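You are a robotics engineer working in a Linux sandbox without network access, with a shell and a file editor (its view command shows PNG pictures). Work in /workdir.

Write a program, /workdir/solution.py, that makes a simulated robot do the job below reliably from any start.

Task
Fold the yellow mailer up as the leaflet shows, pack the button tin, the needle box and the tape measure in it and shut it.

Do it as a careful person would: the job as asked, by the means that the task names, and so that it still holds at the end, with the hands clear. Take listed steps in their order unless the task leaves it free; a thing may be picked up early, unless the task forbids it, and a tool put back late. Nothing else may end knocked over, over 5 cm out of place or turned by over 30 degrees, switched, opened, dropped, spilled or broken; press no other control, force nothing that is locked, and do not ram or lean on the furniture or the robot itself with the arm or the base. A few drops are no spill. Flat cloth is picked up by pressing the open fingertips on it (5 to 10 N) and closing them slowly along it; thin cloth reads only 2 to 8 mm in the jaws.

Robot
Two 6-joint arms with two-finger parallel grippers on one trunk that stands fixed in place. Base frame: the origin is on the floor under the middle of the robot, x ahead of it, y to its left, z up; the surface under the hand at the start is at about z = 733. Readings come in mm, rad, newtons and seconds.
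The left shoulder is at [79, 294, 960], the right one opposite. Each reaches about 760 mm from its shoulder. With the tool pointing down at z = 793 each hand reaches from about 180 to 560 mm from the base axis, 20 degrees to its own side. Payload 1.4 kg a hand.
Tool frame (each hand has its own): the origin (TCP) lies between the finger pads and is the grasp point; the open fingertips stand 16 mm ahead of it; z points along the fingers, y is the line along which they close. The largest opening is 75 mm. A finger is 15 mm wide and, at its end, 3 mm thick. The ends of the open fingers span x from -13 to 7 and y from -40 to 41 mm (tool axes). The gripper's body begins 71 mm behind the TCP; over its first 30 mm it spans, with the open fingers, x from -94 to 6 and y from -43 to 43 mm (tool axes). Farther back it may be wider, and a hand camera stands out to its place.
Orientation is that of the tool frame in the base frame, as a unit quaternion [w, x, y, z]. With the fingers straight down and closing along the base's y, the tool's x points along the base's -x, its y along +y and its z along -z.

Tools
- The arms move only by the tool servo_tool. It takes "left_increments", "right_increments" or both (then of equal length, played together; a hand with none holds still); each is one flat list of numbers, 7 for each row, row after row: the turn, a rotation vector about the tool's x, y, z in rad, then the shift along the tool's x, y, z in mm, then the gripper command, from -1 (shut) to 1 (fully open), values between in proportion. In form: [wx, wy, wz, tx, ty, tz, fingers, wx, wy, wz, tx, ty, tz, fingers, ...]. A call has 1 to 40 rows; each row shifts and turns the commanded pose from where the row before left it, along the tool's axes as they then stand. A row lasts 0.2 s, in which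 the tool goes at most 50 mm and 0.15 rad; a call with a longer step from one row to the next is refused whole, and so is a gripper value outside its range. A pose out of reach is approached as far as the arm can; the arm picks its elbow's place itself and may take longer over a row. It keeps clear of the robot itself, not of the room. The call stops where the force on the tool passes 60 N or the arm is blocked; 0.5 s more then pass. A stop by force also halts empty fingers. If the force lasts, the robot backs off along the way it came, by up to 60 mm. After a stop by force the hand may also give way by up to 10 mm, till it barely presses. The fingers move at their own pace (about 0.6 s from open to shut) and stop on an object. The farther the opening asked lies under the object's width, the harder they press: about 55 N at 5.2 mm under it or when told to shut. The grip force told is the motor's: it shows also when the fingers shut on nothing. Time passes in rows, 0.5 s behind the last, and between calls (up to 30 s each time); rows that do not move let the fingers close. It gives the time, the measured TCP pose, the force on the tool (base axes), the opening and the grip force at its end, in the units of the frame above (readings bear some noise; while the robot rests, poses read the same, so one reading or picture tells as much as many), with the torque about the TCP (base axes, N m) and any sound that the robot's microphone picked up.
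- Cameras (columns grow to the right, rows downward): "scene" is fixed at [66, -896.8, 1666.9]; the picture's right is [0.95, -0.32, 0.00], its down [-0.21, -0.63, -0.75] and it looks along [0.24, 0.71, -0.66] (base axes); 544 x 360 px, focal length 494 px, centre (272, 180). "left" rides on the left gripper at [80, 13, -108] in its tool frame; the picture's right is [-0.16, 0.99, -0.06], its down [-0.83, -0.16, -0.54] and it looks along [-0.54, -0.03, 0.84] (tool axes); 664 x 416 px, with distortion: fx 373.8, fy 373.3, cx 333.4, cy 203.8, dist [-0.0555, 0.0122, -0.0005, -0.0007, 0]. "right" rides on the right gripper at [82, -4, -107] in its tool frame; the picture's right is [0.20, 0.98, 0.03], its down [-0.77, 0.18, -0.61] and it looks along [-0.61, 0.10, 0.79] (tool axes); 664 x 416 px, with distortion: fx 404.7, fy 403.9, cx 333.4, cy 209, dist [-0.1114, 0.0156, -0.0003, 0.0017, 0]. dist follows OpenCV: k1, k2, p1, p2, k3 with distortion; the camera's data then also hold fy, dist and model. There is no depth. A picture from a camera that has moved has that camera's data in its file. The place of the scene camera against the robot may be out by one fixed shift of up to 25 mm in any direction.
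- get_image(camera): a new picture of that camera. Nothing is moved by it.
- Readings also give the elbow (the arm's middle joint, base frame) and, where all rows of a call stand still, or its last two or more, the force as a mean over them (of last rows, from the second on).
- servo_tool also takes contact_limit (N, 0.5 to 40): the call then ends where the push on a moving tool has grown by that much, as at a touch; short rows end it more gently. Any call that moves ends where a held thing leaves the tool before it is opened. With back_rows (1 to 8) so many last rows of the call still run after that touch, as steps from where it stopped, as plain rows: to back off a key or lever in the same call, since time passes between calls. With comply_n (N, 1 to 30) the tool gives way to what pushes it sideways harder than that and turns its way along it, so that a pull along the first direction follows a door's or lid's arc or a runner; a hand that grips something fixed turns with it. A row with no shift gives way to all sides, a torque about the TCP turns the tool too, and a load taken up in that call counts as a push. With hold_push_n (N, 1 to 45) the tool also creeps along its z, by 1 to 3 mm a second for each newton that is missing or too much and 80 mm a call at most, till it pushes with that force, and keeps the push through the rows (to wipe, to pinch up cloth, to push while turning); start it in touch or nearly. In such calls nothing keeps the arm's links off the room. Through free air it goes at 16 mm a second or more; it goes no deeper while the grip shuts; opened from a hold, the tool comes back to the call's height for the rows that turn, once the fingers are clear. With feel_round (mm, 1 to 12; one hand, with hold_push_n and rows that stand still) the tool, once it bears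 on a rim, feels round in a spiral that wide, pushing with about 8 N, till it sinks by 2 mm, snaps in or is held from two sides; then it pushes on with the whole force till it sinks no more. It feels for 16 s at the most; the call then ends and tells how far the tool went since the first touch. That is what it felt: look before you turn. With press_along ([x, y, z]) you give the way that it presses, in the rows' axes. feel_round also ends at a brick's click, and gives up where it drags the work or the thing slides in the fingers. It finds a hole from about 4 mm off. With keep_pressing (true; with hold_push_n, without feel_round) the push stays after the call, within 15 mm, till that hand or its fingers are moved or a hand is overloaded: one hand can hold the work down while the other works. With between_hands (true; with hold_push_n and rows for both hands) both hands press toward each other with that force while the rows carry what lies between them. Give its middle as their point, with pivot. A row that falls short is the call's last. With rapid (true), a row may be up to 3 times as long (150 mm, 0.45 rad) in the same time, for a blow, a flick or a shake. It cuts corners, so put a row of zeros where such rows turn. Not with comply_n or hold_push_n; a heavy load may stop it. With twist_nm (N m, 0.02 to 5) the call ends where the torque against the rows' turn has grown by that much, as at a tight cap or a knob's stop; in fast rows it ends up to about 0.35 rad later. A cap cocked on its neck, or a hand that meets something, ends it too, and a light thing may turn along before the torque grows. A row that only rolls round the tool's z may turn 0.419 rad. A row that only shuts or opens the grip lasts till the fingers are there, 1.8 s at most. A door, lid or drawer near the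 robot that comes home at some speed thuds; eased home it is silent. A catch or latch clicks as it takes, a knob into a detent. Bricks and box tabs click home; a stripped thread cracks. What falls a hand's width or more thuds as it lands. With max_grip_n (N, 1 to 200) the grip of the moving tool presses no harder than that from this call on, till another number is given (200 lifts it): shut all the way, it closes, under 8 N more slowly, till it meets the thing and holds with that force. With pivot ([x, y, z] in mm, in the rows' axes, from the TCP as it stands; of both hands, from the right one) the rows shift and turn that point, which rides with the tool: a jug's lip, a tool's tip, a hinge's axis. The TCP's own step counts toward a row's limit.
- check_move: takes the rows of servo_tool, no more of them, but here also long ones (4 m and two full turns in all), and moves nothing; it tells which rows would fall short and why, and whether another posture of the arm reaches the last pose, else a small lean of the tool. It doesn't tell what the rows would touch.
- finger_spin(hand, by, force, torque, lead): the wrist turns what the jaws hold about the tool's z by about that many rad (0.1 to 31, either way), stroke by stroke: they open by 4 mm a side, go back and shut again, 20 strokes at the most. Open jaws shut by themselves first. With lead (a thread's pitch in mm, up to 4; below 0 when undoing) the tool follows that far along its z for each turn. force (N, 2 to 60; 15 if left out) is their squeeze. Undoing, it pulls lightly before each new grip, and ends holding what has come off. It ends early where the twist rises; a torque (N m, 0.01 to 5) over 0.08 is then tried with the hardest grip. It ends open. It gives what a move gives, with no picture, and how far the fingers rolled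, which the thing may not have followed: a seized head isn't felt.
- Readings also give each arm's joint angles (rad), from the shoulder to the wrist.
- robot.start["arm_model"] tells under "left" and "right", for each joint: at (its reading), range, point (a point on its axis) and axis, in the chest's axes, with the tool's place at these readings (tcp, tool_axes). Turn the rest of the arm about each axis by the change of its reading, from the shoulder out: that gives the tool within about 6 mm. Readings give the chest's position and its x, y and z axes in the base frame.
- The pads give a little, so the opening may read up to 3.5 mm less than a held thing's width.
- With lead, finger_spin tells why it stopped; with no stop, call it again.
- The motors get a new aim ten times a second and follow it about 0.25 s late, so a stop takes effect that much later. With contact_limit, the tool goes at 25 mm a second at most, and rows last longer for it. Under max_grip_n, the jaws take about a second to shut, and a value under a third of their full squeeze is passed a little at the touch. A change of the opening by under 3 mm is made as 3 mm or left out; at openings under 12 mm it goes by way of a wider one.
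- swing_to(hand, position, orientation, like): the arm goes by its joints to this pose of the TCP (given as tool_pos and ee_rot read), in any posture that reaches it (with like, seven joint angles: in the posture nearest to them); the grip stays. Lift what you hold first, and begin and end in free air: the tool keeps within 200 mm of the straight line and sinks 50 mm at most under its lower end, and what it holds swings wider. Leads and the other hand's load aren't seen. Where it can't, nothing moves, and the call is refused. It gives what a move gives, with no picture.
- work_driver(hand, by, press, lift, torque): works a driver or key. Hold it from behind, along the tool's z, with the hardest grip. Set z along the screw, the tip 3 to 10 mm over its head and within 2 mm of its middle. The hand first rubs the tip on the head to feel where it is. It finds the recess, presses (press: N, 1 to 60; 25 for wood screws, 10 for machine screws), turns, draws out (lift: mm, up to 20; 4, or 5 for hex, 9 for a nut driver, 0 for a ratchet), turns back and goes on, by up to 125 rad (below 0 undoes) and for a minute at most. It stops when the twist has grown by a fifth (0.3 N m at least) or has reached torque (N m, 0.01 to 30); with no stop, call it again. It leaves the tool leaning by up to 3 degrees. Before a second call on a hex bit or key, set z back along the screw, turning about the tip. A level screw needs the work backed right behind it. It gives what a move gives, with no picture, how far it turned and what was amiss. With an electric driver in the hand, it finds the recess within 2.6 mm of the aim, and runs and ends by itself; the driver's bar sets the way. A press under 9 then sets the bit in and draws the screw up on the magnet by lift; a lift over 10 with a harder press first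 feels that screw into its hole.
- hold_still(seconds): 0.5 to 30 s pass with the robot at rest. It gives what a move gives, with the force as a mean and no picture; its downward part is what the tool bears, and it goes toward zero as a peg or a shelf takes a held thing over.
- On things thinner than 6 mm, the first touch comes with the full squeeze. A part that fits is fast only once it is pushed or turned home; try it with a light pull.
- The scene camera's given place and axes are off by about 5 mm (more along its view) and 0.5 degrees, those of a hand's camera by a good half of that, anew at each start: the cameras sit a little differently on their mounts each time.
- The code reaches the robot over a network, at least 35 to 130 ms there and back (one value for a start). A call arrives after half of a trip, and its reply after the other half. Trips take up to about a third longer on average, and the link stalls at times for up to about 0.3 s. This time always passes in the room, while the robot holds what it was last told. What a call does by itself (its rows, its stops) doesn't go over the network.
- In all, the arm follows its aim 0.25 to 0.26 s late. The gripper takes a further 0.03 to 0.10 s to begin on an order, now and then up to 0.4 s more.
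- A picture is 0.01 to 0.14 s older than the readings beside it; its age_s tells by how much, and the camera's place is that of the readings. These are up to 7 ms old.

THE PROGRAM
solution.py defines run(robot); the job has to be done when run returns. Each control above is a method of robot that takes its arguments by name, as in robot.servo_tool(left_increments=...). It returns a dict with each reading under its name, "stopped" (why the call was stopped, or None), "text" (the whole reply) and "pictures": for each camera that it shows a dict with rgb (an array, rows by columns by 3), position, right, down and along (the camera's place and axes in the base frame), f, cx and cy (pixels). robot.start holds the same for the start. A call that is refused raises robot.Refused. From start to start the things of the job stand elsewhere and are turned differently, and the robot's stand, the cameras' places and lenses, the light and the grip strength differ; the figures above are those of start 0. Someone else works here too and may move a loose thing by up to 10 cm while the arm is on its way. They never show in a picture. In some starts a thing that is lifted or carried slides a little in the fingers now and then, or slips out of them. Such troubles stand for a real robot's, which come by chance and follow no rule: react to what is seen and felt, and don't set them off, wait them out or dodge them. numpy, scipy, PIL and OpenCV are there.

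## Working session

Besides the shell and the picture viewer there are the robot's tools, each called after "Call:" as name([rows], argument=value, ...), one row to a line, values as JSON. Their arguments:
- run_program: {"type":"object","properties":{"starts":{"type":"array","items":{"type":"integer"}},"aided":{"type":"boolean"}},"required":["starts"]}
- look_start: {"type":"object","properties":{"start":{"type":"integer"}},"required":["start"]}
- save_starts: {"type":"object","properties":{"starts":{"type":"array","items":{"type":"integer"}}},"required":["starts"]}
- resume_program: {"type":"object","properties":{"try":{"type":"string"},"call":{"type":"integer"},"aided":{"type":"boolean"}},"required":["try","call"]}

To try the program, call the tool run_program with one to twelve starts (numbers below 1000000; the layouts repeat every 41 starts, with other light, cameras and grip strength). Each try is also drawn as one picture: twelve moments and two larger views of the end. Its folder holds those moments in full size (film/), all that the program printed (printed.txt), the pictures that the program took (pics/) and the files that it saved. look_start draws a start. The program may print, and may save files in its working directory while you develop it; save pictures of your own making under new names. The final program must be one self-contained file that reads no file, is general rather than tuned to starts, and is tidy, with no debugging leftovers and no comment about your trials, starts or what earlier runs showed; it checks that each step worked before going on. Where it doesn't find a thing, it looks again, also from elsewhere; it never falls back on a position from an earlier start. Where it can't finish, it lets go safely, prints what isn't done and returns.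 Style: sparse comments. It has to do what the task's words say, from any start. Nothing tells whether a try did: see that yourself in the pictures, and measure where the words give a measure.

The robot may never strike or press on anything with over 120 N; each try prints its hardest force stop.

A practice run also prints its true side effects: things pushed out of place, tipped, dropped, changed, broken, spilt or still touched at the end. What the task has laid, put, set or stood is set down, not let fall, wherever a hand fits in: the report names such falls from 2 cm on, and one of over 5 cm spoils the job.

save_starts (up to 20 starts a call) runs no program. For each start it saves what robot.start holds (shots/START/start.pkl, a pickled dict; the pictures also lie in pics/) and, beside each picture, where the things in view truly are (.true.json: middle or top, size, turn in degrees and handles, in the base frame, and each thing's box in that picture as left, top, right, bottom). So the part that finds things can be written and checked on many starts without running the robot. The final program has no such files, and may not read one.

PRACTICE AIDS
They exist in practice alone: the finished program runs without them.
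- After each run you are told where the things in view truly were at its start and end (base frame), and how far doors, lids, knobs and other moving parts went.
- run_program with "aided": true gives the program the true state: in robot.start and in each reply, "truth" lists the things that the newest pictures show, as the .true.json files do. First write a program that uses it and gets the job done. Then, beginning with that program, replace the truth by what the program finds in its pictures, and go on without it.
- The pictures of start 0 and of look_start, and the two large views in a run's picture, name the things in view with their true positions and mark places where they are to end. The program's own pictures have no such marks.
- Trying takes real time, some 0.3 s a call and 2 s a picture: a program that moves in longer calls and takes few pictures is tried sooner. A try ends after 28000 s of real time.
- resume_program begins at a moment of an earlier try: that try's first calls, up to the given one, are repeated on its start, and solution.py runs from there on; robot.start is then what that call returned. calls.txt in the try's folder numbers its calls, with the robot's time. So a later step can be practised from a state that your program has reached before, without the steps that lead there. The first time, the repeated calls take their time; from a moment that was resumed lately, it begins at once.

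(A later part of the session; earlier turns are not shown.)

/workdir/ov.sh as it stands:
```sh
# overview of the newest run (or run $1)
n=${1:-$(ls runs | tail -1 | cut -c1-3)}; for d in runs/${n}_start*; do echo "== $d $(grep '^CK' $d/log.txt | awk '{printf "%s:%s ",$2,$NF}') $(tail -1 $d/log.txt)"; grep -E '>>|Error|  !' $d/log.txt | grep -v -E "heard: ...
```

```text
truly, parts that move: yellow mailer left front ear turns from 90 (shut) to 0 (open) degrees: -0 at the start, -23.6 to 148.1 on the way, 89.5 at the end; yellow mailer front wall turns from 90 (shut) to 0 (open) degrees: 0 at the start, 0 to 144.7 on the way, 89.4 at the end; yellow mailer right front ear turns from 90 (shut) to 0 (open) degrees: -0 at the start, -23.6 to 154.8 on the way, 89.5 at the end; yellow mailer left inner wall turns from 90 (shut) to 0 (open) degrees: 0 at the start, 0 to 109.2 on the way, 86.1 at the end; yellow mailer left wall top turns from 90 (shut) to 0 (open) degrees: 0 at the start, 0 to 99.7 on the way, 93.2 at the end; yellow mailer left outer wall turns from 90 (shut) to 0 (open) degrees: -0 at the start, -0 to 90.5 on the way, 89.5 at the end; yellow mailer right outer wall turns from 90 (shut) to 0 (open) degrees: -0 at the start, -0 to 90.5 on the way, 89.5 at the end; yellow mailer right wall top turns from 90 (shut) to 0 (open) degrees: 0 at the start, 0 to 99.8 on the way, 91.7 at the end

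start 28: the program ran to its end; ended at 1367 s after 875 calls; force stops 0; side effects: none; picture: runs/116_start28/film.png
truly, at the start (base frame, mm): yellow mailer middle [414.0, -157.0, 725.0], turned -109.0 degrees; button tin middle [545.0, 186.0, 735.0], turned -90.0 degrees; yellow mailer inside top [418.0, -159.0, 727.0], turned -109.0 degrees; needle box middle [650.0, -39.0, 734.0], turned 59.0 degrees; tape measure middle [491.0, -437.0, 733.0], turned 72.0 degrees; yellow mailer right outer wall middle [374.0, -277.0, 725.0], turned to -0.0 degrees (shut 90.0, open 0.0); yellow mailer right wall top middle [364.0, -306.0, 725.0], turned to 0.0 degrees (shut 90.0, open 0.0); yellow mailer right front ear middle [295.0, -245.0, 725.0], turned to -0.0 degrees (shut 90.0, open 0.0); yellow mailer right inner wall middle [354.0, -335.0, 725.0], turned to 0.0 degrees (shut 90.0, open 0.0); yellow mailer right back ear middle [456.0, -299.0, 725.0], turned to 0.0 degrees (shut 90.0, open 0.0); yellow mailer front wall middle [333.0, -130.0, 725.0], turned to 0.0 degrees (shut 90.0, open 0.0); yellow mailer back wall middle [496.0, -185.0, 725.0], turned to -0.0 degrees (shut 90.0, open 0.0); yellow mailer left front ear middle [372.0, -16.0, 725.0], turned to -0.0 degrees (shut 90.0, open 0.0); yellow mailer right lid wing middle [544.0, -314.0, 725.0], turned to 0.0 degrees (shut 90.0, open 0.0); yellow mailer lid middle [577.0, -212.0, 725.0], turned to -0.0 degrees (shut 90.0, open 0.0); yellow mailer left outer wall middle [455.0, -38.0, 725.0], turned to -0.0 degrees (shut 90.0, open 0.0)
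truly, at the end (base frame, mm): yellow mailer middle [394.0, 1.0, 725.0], turned -88.0 degrees; yellow mailer left wall top middle [391.0, 97.0, 780.0], turned to 93.2 degrees (shut 90.0, open 0.0); yellow mailer right wall top middle [397.0, -94.0, 780.0], turned to 91.6 degrees (shut 90.0, open 0.0); yellow mailer left outer wall middle [391.0, 100.0, 753.0], turned to 89.5 degrees (shut 90.0, open 0.0); yellow mailer left lid wing middle [391.0, 89.0, 758.0], turned to 88.9 degrees (shut 90.0, open 0.0); yellow mailer left inner wall middle [391.0, 93.0, 753.0], turned to 86.0 degrees (shut 90.0, open 0.0); yellow mailer right outer wall middle [397.0, -97.0, 753.0], turned to 89.5 degrees (shut 90.0, open 0.0); yellow mailer right lid wing middle [396.0, -85.0, 758.0], turned to 90.3 degrees (shut 90.0, open 0.0); yellow mailer right inner wall middle [396.0, -90.0, 753.0], turned to 87.6 degrees (shut 90.0, open 0.0); yellow mailer lid middle [394.0, 1.0, 778.0], turned to 91.1 degrees (shut 90.0, open 0.0); yellow mailer front wall middle [335.0, 0.0, 752.0], turned to 89.2 degrees (shut 90.0, open 0.0); yellow mailer tuck flap middle [338.0, 0.0, 751.0], turned to 88.4 degrees (shut 90.0, open 0.0); yellow mailer back wall middle [452.0, 3.0, 753.0], turned to 91.2 degrees (shut 90.0, open 0.0)
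truly, parts that move: yellow mailer right outer wall turns from 90 (shut) to 0 (open) degrees: -0 at the start, -0 to 90.5 on the way, 89.5 at the end; yellow mailer right wall top turns from 90 (shut) to 0 (open) degrees: 0 at the start, 0 to 99.7 on the way, 91.6 at the end; yellow mailer right front ear turns from 90 (shut) to 0 (open) degrees: -0 at the start, -32.9 to 154.2 on the way, 89.5 at the end; yellow mailer right inner wall turns from 90 (shut) to 0 (open) degrees: 0 at the start, 0 to 107.5 on the way, 87.6 at the end; yellow mailer right back ear turns from 90 (shut) to 0 (open) degrees: 0 at the start, 0 to 151.1 on the way, 89.5 at the end; yellow mailer front wall turns from 90 (shut) to 0 (open) degrees: 0 at the start, 0 to 147.9 on the way, 89.2 at the end; yellow mailer back wall turns from 90 (shut) to 0 (open) degrees: -0 at the start, -0 to 91.4 on the way, 91.2 at the end; yellow mailer left front ear turns from 90 (shut) to 0 (open) degrees: -0 at the start, -32.9 to 153.3 on the way, 89.5 at the end

start 29: the program ran to its end; ended at 1336 s after 846 calls; force stops 0; side effects: none; picture: runs/116_start29/film.png
truly, at the start (base frame, mm): yellow mailer middle [432.0, 101.0, 732.0], turned -110.0 degrees; button tin middle [416.0, 367.0, 742.0], turned 147.0 degrees; yellow mailer inside top [436.0, 100.0, 733.0], turned -110.0 degrees; needle box middle [629.0, 323.0, 740.0], turned -43.0 degrees; tape measure middle [568.0, -173.0, 740.0], turned 109.0 degrees; yellow mailer right front ear middle [312.0, 16.0, 732.0], turned to -0.0 degrees (shut 90.0, open 0.0); yellow mailer right inner wall middle [369.0, -75.0, 732.0], turned to 0.0 degrees (shut 90.0, open 0.0); yellow mailer right wall top middle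 [380.0, -47.0, 732.0], turned to 0.0 degrees (shut 90.0, open 0.0); yellow mailer right outer wall middle [390.0, -18.0, 732.0], turned to -0.0 degrees (shut 90.0, open 0.0); yellow mailer left front ear middle [393.0, 243.0, 732.0], turned to -0.0 degrees (shut 90.0, open 0.0); yellow mailer front wall middle [351.0, 130.0, 732.0], turned to 0.0 degrees (shut 90.0, open 0.0); yellow mailer left outer wall middle [475.0, 220.0, 732.0], turned to -0.0 degrees (shut 90.0, open 0.0); yellow mailer right back ear middle [472.0, -42.0, 732.0], turned to 0.0 degrees (shut 90.0, open 0.0); yellow mailer left wall top middle [485.0, 249.0, 732.0], turned to 0.0 degrees (shut 90.0, open 0.0); yellow mailer left inner wall middle [496.0, 277.0, 732.0], turned to 0.0 degrees (shut 90.0, open 0.0); yellow mailer back wall middle [514.0, 72.0, 732.0], turned to -0.0 degrees (shut 90.0, open 0.0)
truly, at the end (base frame, mm): yellow mailer middle [405.0, -5.0, 732.0], turned -87.0 degrees; yellow mailer left wall top middle [400.0, 90.0, 787.0], turned to 93.0 degrees (shut 90.0, open 0.0); yellow mailer right wall top middle [409.0, -100.0, 787.0], turned to 93.1 degrees (shut 90.0, open 0.0); yellow mailer left outer wall middle [400.0, 94.0, 760.0], turned to 89.5 degrees (shut 90.0, open 0.0); yellow mailer left inner wall middle [401.0, 86.0, 760.0], turned to 86.3 degrees (shut 90.0, open 0.0); yellow mailer right outer wall middle [409.0, -103.0, 760.0], turned to 89.5 degrees (shut 90.0, open 0.0); yellow mailer right lid wing middle [408.0, -92.0, 765.0], turned to 89.4 degrees (shut 90.0, open 0.0); yellow mailer right inner wall middle [409.0, -96.0, 760.0], turned to 86.2 degrees (shut 90.0, open 0.0); yellow mailer lid middle [405.0, -5.0, 785.0], turned to 91.3 degrees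 (shut 90.0, open 0.0); yellow mailer front wall middle [345.0, -7.0, 759.0], turned to 89.3 degrees (shut 90.0, open 0.0); yellow mailer tuck flap middle [348.0, -7.0, 758.0], turned to 88.2 degrees (shut 90.0, open 0.0); yellow mailer back wall middle [463.0, -2.0, 760.0], turned to 91.0 degrees (shut 90.0, open 0.0)
truly, parts that move: yellow mailer right front ear turns from 90 (shut) to 0 (open) degrees: -0 at the start, -27.9 to 151.1 on the way, 89.5 at the end; yellow mailer right inner wall turns from 90 (shut) to 0 (open) degrees: 0 at the start, 0 to 99.4 on the way, 86.2 at the end; yellow mailer right wall top turns from 90 (shut) to 0 (open) degrees: 0 at the start, 0 to 99.5 on the way, 93.1 at the end; yellow mailer right outer wall turns from 90 (shut) to 0 (open) degrees: -0 at the start, -0 to 90.5 on the way, 89.5 at the end; yellow mailer left front ear turns from 90 (shut) to 0 (open) degrees: -0 at the start, -27.9 to 155.5 on the way, 89.5 at the end; yellow mailer front wall turns from 90 (shut) to 0 (open) degrees: 0 at the start, 0 to 146.9 on the way, 89.3 at the end; yellow mailer left outer wall turns from 90 (shut) to 0 (open) degrees: -0 at the start, -0 to 90.5 on the way, 89.5 at the end; yellow mailer right back ear turns from 90 (shut) to 0 (open) degrees: 0 at the start, 0 to 154.3 on the way, 89.5 at the end

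start 31: the program ran to its end; ended at 1409 s after 894 calls; force stops 0; side effects: none; picture: runs/116_start31/film.png
truly, at the start (base frame, mm): yellow mailer middle [488.0, -145.0, 732.0], turned -14.0 degrees; button tin middle [350.0, 88.0, 742.0], turned -85.0 degrees; yellow mailer inside top [489.0, -141.0, 733.0], turned -14.0 degrees; needle box middle [510.0, 225.0, 740.0], turned -21.0 degrees; tape measure middle [667.0, -408.0, 740.0], turned 61.0 degrees; yellow mailer left front ear middle [350.0, -198.0, 732.0], turned to -0.0 degrees (shut 90.0, open 0.0); yellow mailer front wall middle [467.0, -228.0, 732.0], turned to 0.0 degrees (shut 90.0, open 0.0); yellow mailer left outer wall middle [365.0, -114.0, 732.0], turned to -0.0 degrees (shut 90.0, open 0.0); yellow mailer left wall top middle [336.0, -106.0, 732.0], turned to -0.0 degrees (shut 90.0, open 0.0); yellow mailer right front ear middle [584.0, -257.0, 732.0], turned to -0.0 degrees (shut 90.0, open 0.0); yellow mailer left lid wing middle [426.0, 49.0, 732.0], turned to 0.0 degrees (shut 90.0, open 0.0); yellow mailer left inner wall middle [306.0, -99.0, 732.0], turned to -0.0 degrees (shut 90.0, open 0.0); yellow mailer left back ear middle [391.0, -32.0, 732.0], turned to 0.0 degrees (shut 90.0, open 0.0); yellow mailer right outer wall middle [610.0, -175.0, 732.0], turned to -0.0 degrees (shut 90.0, open 0.0); yellow mailer back wall middle [509.0, -60.0, 732.0], turned to -0.0 degrees (shut 90.0, open 0.0); yellow mailer right wall top middle [640.0, -183.0, 732.0], turned to 0.0 degrees (shut 90.0, open 0.0)
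truly, at the end (base frame, mm): yellow mailer middle [400.0, -11.0, 732.0], turned -89.0 degrees; yellow mailer left wall top middle [397.0, 84.0, 787.0], turned to 93.6 degrees (shut 90.0, open 0.0); yellow mailer right wall top middle [402.0, -107.0, 787.0], turned to 92.5 degrees (shut 90.0, open 0.0); yellow mailer left outer wall middle [397.0, 87.0, 760.0], turned to 89.5 degrees (shut 90.0, open 0.0); yellow mailer left lid wing middle [398.0, 76.0, 764.0], turned to 88.9 degrees (shut 90.0, open 0.0); yellow mailer left inner wall middle [398.0, 80.0, 759.0], turned to 85.7 degrees (shut 90.0, open 0.0); yellow mailer right outer wall middle [402.0, -110.0, 760.0], turned to 89.5 degrees (shut 90.0, open 0.0); yellow mailer right lid wing middle [402.0, -99.0, 764.0], turned to 89.5 degrees (shut 90.0, open 0.0); yellow mailer right inner wall middle [402.0, -103.0, 759.0], turned to 86.8 degrees (shut 90.0, open 0.0); yellow mailer lid middle [400.0, -11.0, 784.0], turned to 91.5 degrees (shut 90.0, open 0.0); yellow mailer front wall middle [340.0, -13.0, 759.0], turned to 89.3 degrees (shut 90.0, open 0.0); yellow mailer tuck flap middle [343.0, -13.0, 758.0], turned to 88.0 degrees (shut 90.0, open 0.0); yellow mailer back wall middle [458.0, -10.0, 759.0], turned to 90.8 degrees (shut 90.0, open 0.0)
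truly, parts that move: yellow mailer left front ear turns from 90 (shut) to 0 (open) degrees: -0 at the start, -27.9 to 154 on the way, 89.5 at the end; yellow mailer front wall turns from 90 (shut) to 0 (open) degrees: 0 at the start, 0 to 146.8 on the way, 89.3 at the end; yellow mailer left outer wall turns from 90 (shut) to 0 (open) degrees: -0 at the start, -0 to 90.5 on the way, 89.5 at the end; yellow mailer left wall top turns from 90 (shut) to 0 (open) degrees: -0 at the start, -0 to 99.8 on the way, 93.6 at the end; yellow mailer right front ear turns from 90 (shut) to 0 (open) degrees: -0 at the start, -27.9 to 148.7 on the way, 89.5 at the end; yellow mailer left lid wing turns from 90 (shut) to 0 (open) degrees: 0 at the start, 0 to 148 on the way, 88.9 at the end; yellow mailer left inner wall turns from 90 (shut) to 0 (open) degrees: -0 at the start, -0 to 109.1 on the way, 85.7 at the end; yellow mailer left back ear turns from 90 (shut) to 0 (open) degrees: 0 at the start, 0 to 151 on the way, 89.5 at the end

start 32: the program ran to its end; ended at 1385 s after 916 calls; force stops 0; side effects: none; picture: runs/116_start32/film.png
truly, at the start (base frame, mm): yellow mailer middle [379.0, 66.0, 732.0], turned -67.0 degrees; button tin middle [255.0, 355.0, 743.0], turned 88.0 degrees; yellow mailer inside top [383.0, 67.0, 734.0], turned -67.0 degrees; needle box middle [473.0, 353.0, 741.0], turned -134.0 degrees; tape measure middle [527.0, -237.0, 740.0], turned 64.0 degrees; yellow mailer front wall middle [300.0, 32.0, 732.0], turned to 0.0 degrees (shut 90.0, open 0.0); yellow mailer right front ear middle [348.0, -79.0, 732.0], turned to -0.0 degrees (shut 90.0, open 0.0); yellow mailer left inner wall middle [307.0, 238.0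, 732.0], turned to 0.0 degrees (shut 90.0, open 0.0); yellow mailer left wall top middle [319.0, 210.0, 732.0], turned to 0.0 degrees (shut 90.0, open 0.0); yellow mailer right outer wall middle [428.0, -50.0, 732.0], turned to -0.0 degrees (shut 90.0, open 0.0); yellow mailer left outer wall middle [331.0, 182.0, 732.0], turned to -0.0 degrees (shut 90.0, open 0.0); yellow mailer left front ear middle [254.0, 144.0, 732.0], turned to -0.0 degrees (shut 90.0, open 0.0); yellow mailer right wall top middle [440.0, -79.0, 732.0], turned to 0.0 degrees (shut 90.0, open 0.0); yellow mailer left back ear middle [411.0, 210.0, 732.0], turned to 0.0 degrees (shut 90.0, open 0.0); yellow mailer right inner wall middle [452.0, -107.0, 732.0], turned to 0.0 degrees (shut 90.0, open 0.0); yellow mailer back wall middle [459.0, 99.0, 732.0], turned to -0.0 degrees (shut 90.0, open 0.0)
truly, at the end (base frame, mm): yellow mailer middle [408.0, -2.0, 732.0], turned -86.0 degrees; yellow mailer left wall top middle [402.0, 93.0, 788.0], turned to 81.1 degrees (shut 90.0, open 0.0); yellow mailer right wall top middle [415.0, -97.0, 787.0], turned to 91.7 degrees (shut 90.0, open 0.0); yellow mailer left outer wall middle [401.0, 97.0, 760.0], turned to 89.6 degrees (shut 90.0, open 0.0); yellow mailer right outer wall middle [415.0, -100.0, 760.0], turned to 89.5 degrees (shut 90.0, open 0.0); yellow mailer left inner wall middle [402.0, 90.0, 761.0], turned to 98.0 degrees (shut 90.0, open 0.0); yellow mailer right lid wing middle [414.0, -89.0, 765.0], turned to 88.9 degrees (shut 90.0, open 0.0); yellow mailer right inner wall middle [414.0, -93.0, 760.0], turned to 87.6 degrees (shut 90.0, open 0.0); yellow mailer lid middle [409.0, -2.0, 785.0], turned to 91.2 degrees (shut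 90.0, open 0.0); yellow mailer front wall middle [349.0, -6.0, 760.0], turned to 89.3 degrees (shut 90.0, open 0.0); yellow mailer tuck flap middle [352.0, -6.0, 759.0], turned to 88.3 degrees (shut 90.0, open 0.0); yellow mailer back wall middle [467.0, 2.0, 760.0], turned to 91.1 degrees (shut 90.0, open 0.0); leaflet middle [759.0, 52.0, 863.0], turned -91.0 degrees
truly, parts that move: yellow mailer front wall turns from 90 (shut) to 0 (open) degrees: 0 at the start, 0 to 147.7 on the way, 89.3 at the end; yellow mailer right front ear turns from 90 (shut) to 0 (open) degrees: -0 at the start, -31.7 to 157.7 on the way, 89.5 at the end; yellow mailer left inner wall turns from 90 (shut) to 0 (open) degrees: 0 at the start, 0 to 104.2 on the way, 98 at the end; yellow mailer left wall top turns from 90 (shut) to 0 (open) degrees: 0 at the start, -0.1 to 99.5 on the way, 81.1 at the end; yellow mailer right outer wall turns from 90 (shut) to 0 (open) degrees: -0 at the start, -0 to 90.5 on the way, 89.5 at the end; yellow mailer left outer wall turns from 90 (shut) to 0 (open) degrees: -0 at the start, -0 to 90.5 on the way, 89.6 at the end; yellow mailer left front ear turns from 90 (shut) to 0 (open) degrees: -0 at the start, -31.7 to 147.7 on the way, 89.5 at the end; yellow mailer right wall top turns from 90 (shut) to 0 (open) degrees: 0 at the start, 0 to 99.6 on the way, 91.7 at the end

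start 33: the program ran to its end; ended at 1612 s after 1004 calls; force stops 0; side effects: none; picture: runs/116_start33/film.png
truly, at the start (base frame, mm): yellow mailer middle [445.0, 46.0, 734.0], turned 112.0 degrees; button tin middle [295.0, 260.0, 744.0], turned -126.0 degrees; yellow mailer inside top [442.0, 45.0, 736.0], turned 112.0 degrees; needle box middle [654.0, 234.0, 742.0], turned 177.0 degrees; tape measure middle [501.0, -258.0, 742.0], turned -91.0 degrees; yellow mailer right wall top middle [387.0, 192.0, 734.0], turned to 0.0 degrees (shut 90.0, open 0.0); yellow mailer lid middle [286.0, -17.0, 734.0], turned to -0.0 degrees (shut 90.0, open 0.0); yellow mailer right outer wall middle [399.0, 163.0, 734.0], turned to -0.0 degrees (shut 90.0, open 0.0); yellow mailer right inner wall middle [376.0, 220.0, 734.0], turned to 0.0 degrees (shut 90.0, open 0.0); yellow mailer tuck flap middle [211.0, -47.0, 734.0], turned to -0.0 degrees (shut 90.0, open 0.0); yellow mailer right back ear middle [321.0, 127.0, 734.0], turned to 0.0 degrees (shut 90.0, open 0.0); yellow mailer left lid wing middle [324.0, -117.0, 734.0], turned to 0.0 degrees (shut 90.0, open 0.0); yellow mailer right front ear middle [480.0, 190.0, 734.0], turned to -0.0 degrees (shut 90.0, open 0.0); yellow mailer back wall middle [365.0, 14.0, 734.0], turned to -0.0 degrees (shut 90.0, open 0.0); yellow mailer right lid wing middle [245.0, 82.0, 734.0], turned to 0.0 degrees (shut 90.0, open 0.0); yellow mailer left back ear middle [411.0, -97.0, 734.0], turned to 0.0 degrees (shut 90.0, open 0.0)
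truly, at the end (base frame, mm): yellow mailer middle [400.0, -9.0, 734.0], turned -91.0 degrees; yellow mailer left wall top middle [401.0, 87.0, 789.0], turned to 93.0 degrees (shut 90.0, open 0.0); yellow mailer right wall top middle [398.0, -104.0, 789.0], turned to 92.5 degrees (shut 90.0, open 0.0); yellow mailer left outer wall middle [402.0, 90.0, 762.0], turned to 89.5 degrees (shut 90.0, open 0.0); yellow mailer left lid wing middle [401.0, 78.0, 767.0], turned to 91.8 degrees (shut 90.0, open 0.0); yellow mailer left inner wall middle [401.0, 83.0, 762.0], turned to 86.2 degrees (shut 90.0, open 0.0); yellow mailer right outer wall middle [398.0, -107.0, 762.0], turned to 89.5 degrees (shut 90.0, open 0.0); yellow mailer right lid wing middle [398.0, -96.0, 767.0], turned to 88.9 degrees (shut 90.0, open 0.0); yellow mailer right inner wall middle [398.0, -100.0, 762.0], turned to 86.8 degrees (shut 90.0, open 0.0); yellow mailer lid middle [401.0, -9.0, 787.0], turned to 91.5 degrees (shut 90.0, open 0.0); yellow mailer front wall middle [340.0, -7.0, 762.0], turned to 89.4 degrees (shut 90.0, open 0.0); yellow mailer tuck flap middle [344.0, -7.0, 761.0], turned to 88.0 degrees (shut 90.0, open 0.0); yellow mailer back wall middle [458.0, -10.0, 762.0], turned to 90.8 degrees (shut 90.0, open 0.0)
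truly, parts that move: yellow mailer right wall top turns from 90 (shut) to 0 (open) degrees: 0 at the start, -0.3 to 99.2 on the way, 92.5 at the end; yellow mailer lid turns from 90 (shut) to 0 (open) degrees: -0 at the start, -10.1 to 91.5 on the way, 91.5 at the end; yellow mailer right outer wall turns from 90 (shut) to 0 (open) degrees: -0 at the start, -1.4 to 90.5 on the way, 89.5 at the end; yellow mailer right inner wall turns from 90 (shut) to 0 (open) degrees: 0 at the start, -0.2 to 109.1 on the way, 86.8 at the end; yellow mailer tuck flap turns from 90 (shut) to 0 (open) degrees: -0 at the start, -2.3 to 108.6 on the way, 88 at the end; yellow mailer right back ear turns from 90 (shut) to 0 (open) degrees: 0 at the start, -0.2 to 154.2 on the way, 89.5 at the end; yellow mailer left lid wing turns from 90 (shut) to 0 (open) degrees: 0 at the start, 0 to 156.9 on the way, 91.8 at the end; yellow mailer right front ear turns from 90 (shut) to 0 (open) degrees: -0 at the start, -22.4 to 152.2 on the way, 89.5 at the end

start 34: the program ran to its end; ended at 1421 s after 970 calls; force stops 0; side effects: none; picture: runs/116_start34/film.png
truly, at the start (base frame, mm): yellow mailer middle [385.0, 0.0, 736.0], turned -97.0 degrees; button tin middle [548.0, 224.0, 746.0], turned 153.0 degrees; yellow mailer inside top [389.0, 0.0, 738.0], turned -97.0 degrees; needle box middle [536.0, 289.0, 745.0], turned -170.0 degrees; tape measure middle [483.0, -292.0, 744.0], turned 131.0 degrees; yellow mailer right front ear middle [286.0, -110.0, 736.0], turned to -0.0 degrees (shut 90.0, open 0.0); yellow mailer right outer wall middle [370.0, -125.0, 736.0], turned to -0.0 degrees (shut 90.0, open 0.0); yellow mailer right wall top middle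 [367.0, -155.0, 736.0], turned to 0.0 degrees (shut 90.0, open 0.0); yellow mailer front wall middle [299.0, 10.0, 736.0], turned to 0.0 degrees (shut 90.0, open 0.0); yellow mailer right inner wall middle [363.0, -185.0, 736.0], turned to 0.0 degrees (shut 90.0, open 0.0); yellow mailer right back ear middle [455.0, -129.0, 736.0], turned to 0.0 degrees (shut 90.0, open 0.0); yellow mailer back wall middle [471.0, -9.0, 736.0], turned to -0.0 degrees (shut 90.0, open 0.0); yellow mailer left front ear middle [314.0, 130.0, 736.0], turned to -0.0 degrees (shut 90.0, open 0.0); yellow mailer right lid wing middle [544.0, -126.0, 736.0], turned to 0.0 degrees (shut 90.0, open 0.0); yellow mailer left outer wall middle [399.0, 126.0, 736.0], turned to -0.0 degrees (shut 90.0, open 0.0); yellow mailer lid middle [555.0, -19.0, 736.0], turned to -0.0 degrees (shut 90.0, open 0.0)
truly, at the end (base frame, mm): yellow mailer middle [417.0, 0.0, 736.0], turned -88.0 degrees; yellow mailer right wall top middle [420.0, -95.0, 791.0], turned to 92.7 degrees (shut 90.0, open 0.0); yellow mailer left wall top middle [414.0, 95.0, 791.0], turned to 92.9 degrees (shut 90.0, open 0.0); yellow mailer right outer wall middle [420.0, -99.0, 764.0], turned to 89.5 degrees (shut 90.0, open 0.0); yellow mailer right lid wing middle [420.0, -88.0, 769.0], turned to 88.9 degrees (shut 90.0, open 0.0); yellow mailer left outer wall middle [413.0, 98.0, 764.0], turned to 89.5 degrees (shut 90.0, open 0.0); yellow mailer right inner wall middle [420.0, -92.0, 764.0], turned to 86.6 degrees (shut 90.0, open 0.0); yellow mailer left lid wing middle [414.0, 87.0, 769.0], turned to 88.9 degrees (shut 90.0, open 0.0); yellow mailer left inner wall middle [414.0, 91.0, 764.0], turned to 86.4 degrees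 (shut 90.0, open 0.0); yellow mailer lid middle [417.0, 0.0, 789.0], turned to 91.1 degrees (shut 90.0, open 0.0); yellow mailer front wall middle [358.0, -2.0, 764.0], turned to 89.2 degrees (shut 90.0, open 0.0); yellow mailer back wall middle [475.0, 2.0, 764.0], turned to 91.2 degrees (shut 90.0, open 0.0)
truly, parts that move: yellow mailer right front ear turns from 90 (shut) to 0 (open) degrees: -0 at the start, -29.7 to 154.2 on the way, 89.5 at the end; yellow mailer right outer wall turns from 90 (shut) to 0 (open) degrees: -0 at the start, -0 to 90.5 on the way, 89.5 at the end; yellow mailer right wall top turns from 90 (shut) to 0 (open) degrees: 0 at the start, 0 to 99.6 on the way, 92.7 at the end; yellow mailer front wall turns from 90 (shut) to 0 (open) degrees: 0 at the start, 0 to 147.2 on the way, 89.2 at the end; yellow mailer right inner wall turns from 90 (shut) to 0 (open) degrees: 0 at the start, 0 to 104.8 on the way, 86.6 at the end; yellow mailer right back ear turns from 90 (shut) to 0 (open) degrees: 0 at the start, 0 to 151 on the way, 89.5 at the end; yellow mailer back wall turns from 90 (shut) to 0 (open) degrees: -0 at the start, -0 to 91.4 on the way, 91.2 at the end; yellow mailer left front ear turns from 90 (shut) to 0 (open) degrees: -0 at the start, -29.7 to 153 on the way, 89.5 at the end

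start 36: the program ran to its end; ended at 580 s after 485 calls; force stops 0; side effects: none; picture: runs/116_start36/film.png
truly, at the start (base frame, mm): yellow mailer middle [458.0, -207.0, 722.0], turned 29.0 degrees; button tin middle [533.0, 255.0, 732.0], turned 49.0 degrees; yellow mailer inside top [456.0, -203.0, 724.0], turned 29.0 degrees; needle box middle [483.0, -454.0, 731.0], turned 42.0 degrees; tape measure middle [387.0, 173.0, 731.0], turned -127.0 degrees; yellow mailer tuck flap middle [337.0, 15.0, 722.0], turned to -0.0 degrees (shut 90.0, open 0.0); yellow mailer left wall top middle [320.0, -282.0, 722.0], turned to 0.0 degrees (shut 90.0, open 0.0); yellow mailer left inner wall middle [293.0, -296.0, 722.0], turned to 0.0 degrees (shut 90.0, open 0.0); yellow mailer left outer wall middle [347.0, -267.0, 722.0], turned to -0.0 degrees (shut 90.0, open 0.0); yellow mailer left back ear middle [311.0, -190.0, 722.0], turned to 0.0 degrees (shut 90.0, open 0.0); yellow mailer lid middle [376.0, -56.0, 722.0], turned to -0.0 degrees (shut 90.0, open 0.0); yellow mailer left lid wing middle [281.0, -106.0, 722.0], turned to 0.0 degrees (shut 90.0, open 0.0); yellow mailer left front ear middle [392.0, -340.0, 722.0], turned to -0.0 degrees (shut 90.0, open 0.0); yellow mailer back wall middle [417.0, -131.0, 722.0], turned to -0.0 degrees (shut 90.0, open 0.0); yellow mailer right lid wing middle [469.0, -4.0, 722.0], turned to 0.0 degrees (shut 90.0, open 0.0); yellow mailer front wall middle [499.0, -283.0, 722.0], turned to 0.0 degrees (shut 90.0, open 0.0)
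truly, at the end (base frame, mm): yellow mailer middle [400.0, 0.0, 726.0], turned -90.0 degrees; button tin middle [401.0, 390.0, 732.0], turned 70.0 degrees; yellow mailer inside top [404.0, 0.0, 728.0], turned -90.0 degrees; needle box middle [483.0, -454.0, 731.0], turned 42.0 degrees; yellow mailer left front ear middle [316.0, 121.0, 731.0], turned to 0.4 degrees (shut 90.0, open 0.0); yellow mailer right front ear middle [314.0, -121.0, 725.0], turned to -1.5 degrees (shut 90.0, open 0.0); yellow mailer left inner wall middle [401.0, 187.0, 732.0], turned to 0.2 degrees (shut 90.0, open 0.0); yellow mailer left wall top middle [401.0, 157.0, 731.0], turned to 0.2 degrees (shut 90.0, open 0.0); yellow mailer right inner wall middle [399.0, -187.0, 724.0], turned to 1.2 degrees (shut 90.0, open 0.0); yellow mailer right wall top middle [399.0, -157.0, 723.0], turned to 1.2 degrees (shut 90.0, open 0.0); yellow mailer left outer wall middle [401.0, 126.0, 730.0], turned to 0.4 degrees (shut 90.0, open 0.0); yellow mailer right outer wall middle [399.0, -126.0, 724.0], turned to 0.9 degrees (shut 90.0, open 0.0); yellow mailer front wall middle [314.0, 0.0, 728.0], turned to 1.0 degrees (shut 90.0, open 0.0); yellow mailer left back ear middle [486.0, 120.0, 731.0], turned to 3.2 degrees (shut 90.0, open 0.0); yellow mailer right back ear middle [484.0, -122.0, 723.0], turned to 0.8 degrees (shut 90.0, open 0.0); yellow mailer back wall middle [487.0, -1.0, 726.0], turned to 2.2 degrees (shut 90.0, open 0.0)
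truly, parts that move: yellow mailer tuck flap turns from 90 (shut) to 0 (open) degrees: -0 at the start, -0 to -0 on the way, 0 at the end; yellow mailer left wall top turns from 90 (shut) to 0 (open) degrees: 0 at the start, 0 to 1.3 on the way, 0.2 at the end; yellow mailer left inner wall turns from 90 (shut) to 0 (open) degrees: 0 at the start, 0 to 1.4 on the way, 0.2 at the end; yellow mailer left outer wall turns from 90 (shut) to 0 (open) degrees: -0 at the start, -0 to 10.7 on the way, 0.4 at the end; yellow mailer left back ear turns from 90 (shut) to 0 (open) degrees: 0 at the start, 0 to 22.5 on the way, 3.2 at the end; yellow mailer lid turns from 90 (shut) to 0 (open) degrees: -0 at the start, -10.8 to 1.6 on the way, 1.3 at the end; yellow mailer left lid wing turns from 90 (shut) to 0 (open) degrees: 0 at the start, -17.5 to 1.8 on the way, -12.4 at the end; yellow mailer left front ear turns from 90 (shut) to 0 (open) degrees: -0 at the start, -0 to 0.4 on the way, 0.4 at the end
```

```bash
cd /workdir && sh ov.sh 116 && wc -l src/*.py
```

```text
== runs/116_start24 0:98 1:276 2:326 3:348 4:371 5:418 6:459 7:487 8:520 9:542 10:628 11:700 12:750 13:793  real 1750s
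  >> trouble: the tape measure cannot be picked up
  >> trouble: the tape measure is out of reach
  >> trouble: the front wall is not in the fingers
  >> trouble: the mailer is not as expected
== runs/116_start25 0:50  real 161s
  >> trouble: the needle box is out of reach
  >> trouble: the needle box is out of reach
  >> trouble: the needle box is out of reach
== runs/116_start26 0:50 1:167 2:217 3:239 4:262 5:309 6:350 7:380 8:413 9:435 10:532 11:626 12:667 13:703 14:741 15:770 16:799 17:838 18:920  real 2056s
== runs/116_start28 0:50 1:126 2:176 3:198 4:221 5:256 6:297 7:326 8:359 9:381 10:452 11:517 12:558 13:598 14:633 15:662 16:691 17:748 18:875  real 1915s
== runs/116_start29 0:50 1:122 2:172 3:194 4:217 5:264 6:305 7:334 8:367 9:389 10:458 11:552 12:593 13:637 14:672 15:701 16:730 17:769 18:846  real 1955s
== runs/116_start31 0:50 1:140 2:190 3:212 4:235 5:282 6:323 7:352 8:385 9:407 10:494 11:592 12:631 13:682 14:720 15:749 16:778 17:817 18:894  real 2155s
== runs/116_start32 0:50 1:160 2:210 3:232 4:255 5:302 6:343 7:372 8:406 9:428 10:530 11:611 12:649 13:688 14:742 15:771 16:800 17:839 18:916  real 2013s
== runs/116_start33 0:50 1:171 2:221 3:252 4:284 5:331 6:372 7:402 8:434 9:456 10:552 11:647 12:687 13:722 14:760 15:789 16:818 17:857 18:1004  real 2364s
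  >> trouble: the mailer is not as expected
== runs/116_start34 0:50 1:208 2:258 3:280 4:303 5:350 6:391 7:421 8:455 9:477 10:551 11:635 12:673 13:710 14:745 15:774 16:803 17:842 18:970  real 2016s
== runs/116_start36 0:50 1:140  real 610s
  >> trouble: the pictures of the blank disagree
  >> trouble: the pictures of the blank disagree
  >> trouble: the pictures of the blank disagree
    58 src/arm.py
   160 src/bench.py
    44 src/box.py
    58 src/cam.py
    56 src/dev.py
   137 src/dev2.py
    37 src/e1.py
    29 src/e10.py
    15 src/e11.py
    58 src/e12.py
   218 src/e13.py
   218 src/e13_full.py
    13 src/e14.py
    24 src/e2.py
    13 src/e3.py
    13 src/e4.py
    27 src/e5.py
    17 src/e6.py
    17 src/e7.py
    16 src/e8.py
    50 src/e9.py
    45 src/job.py
     7 src/job0.py
    88 src/kin.py
   154 src/lid.py
   171 src/lid_old.py
    51 src/pack.py
   225 src/rig.py
    30 src/rig0.py
   299 src/setup.py
   160 src/sides.py
   126 src/sight.py
   120 src/table.py
   166 src/track.py
   181 src/walls.py
  3101 total
```

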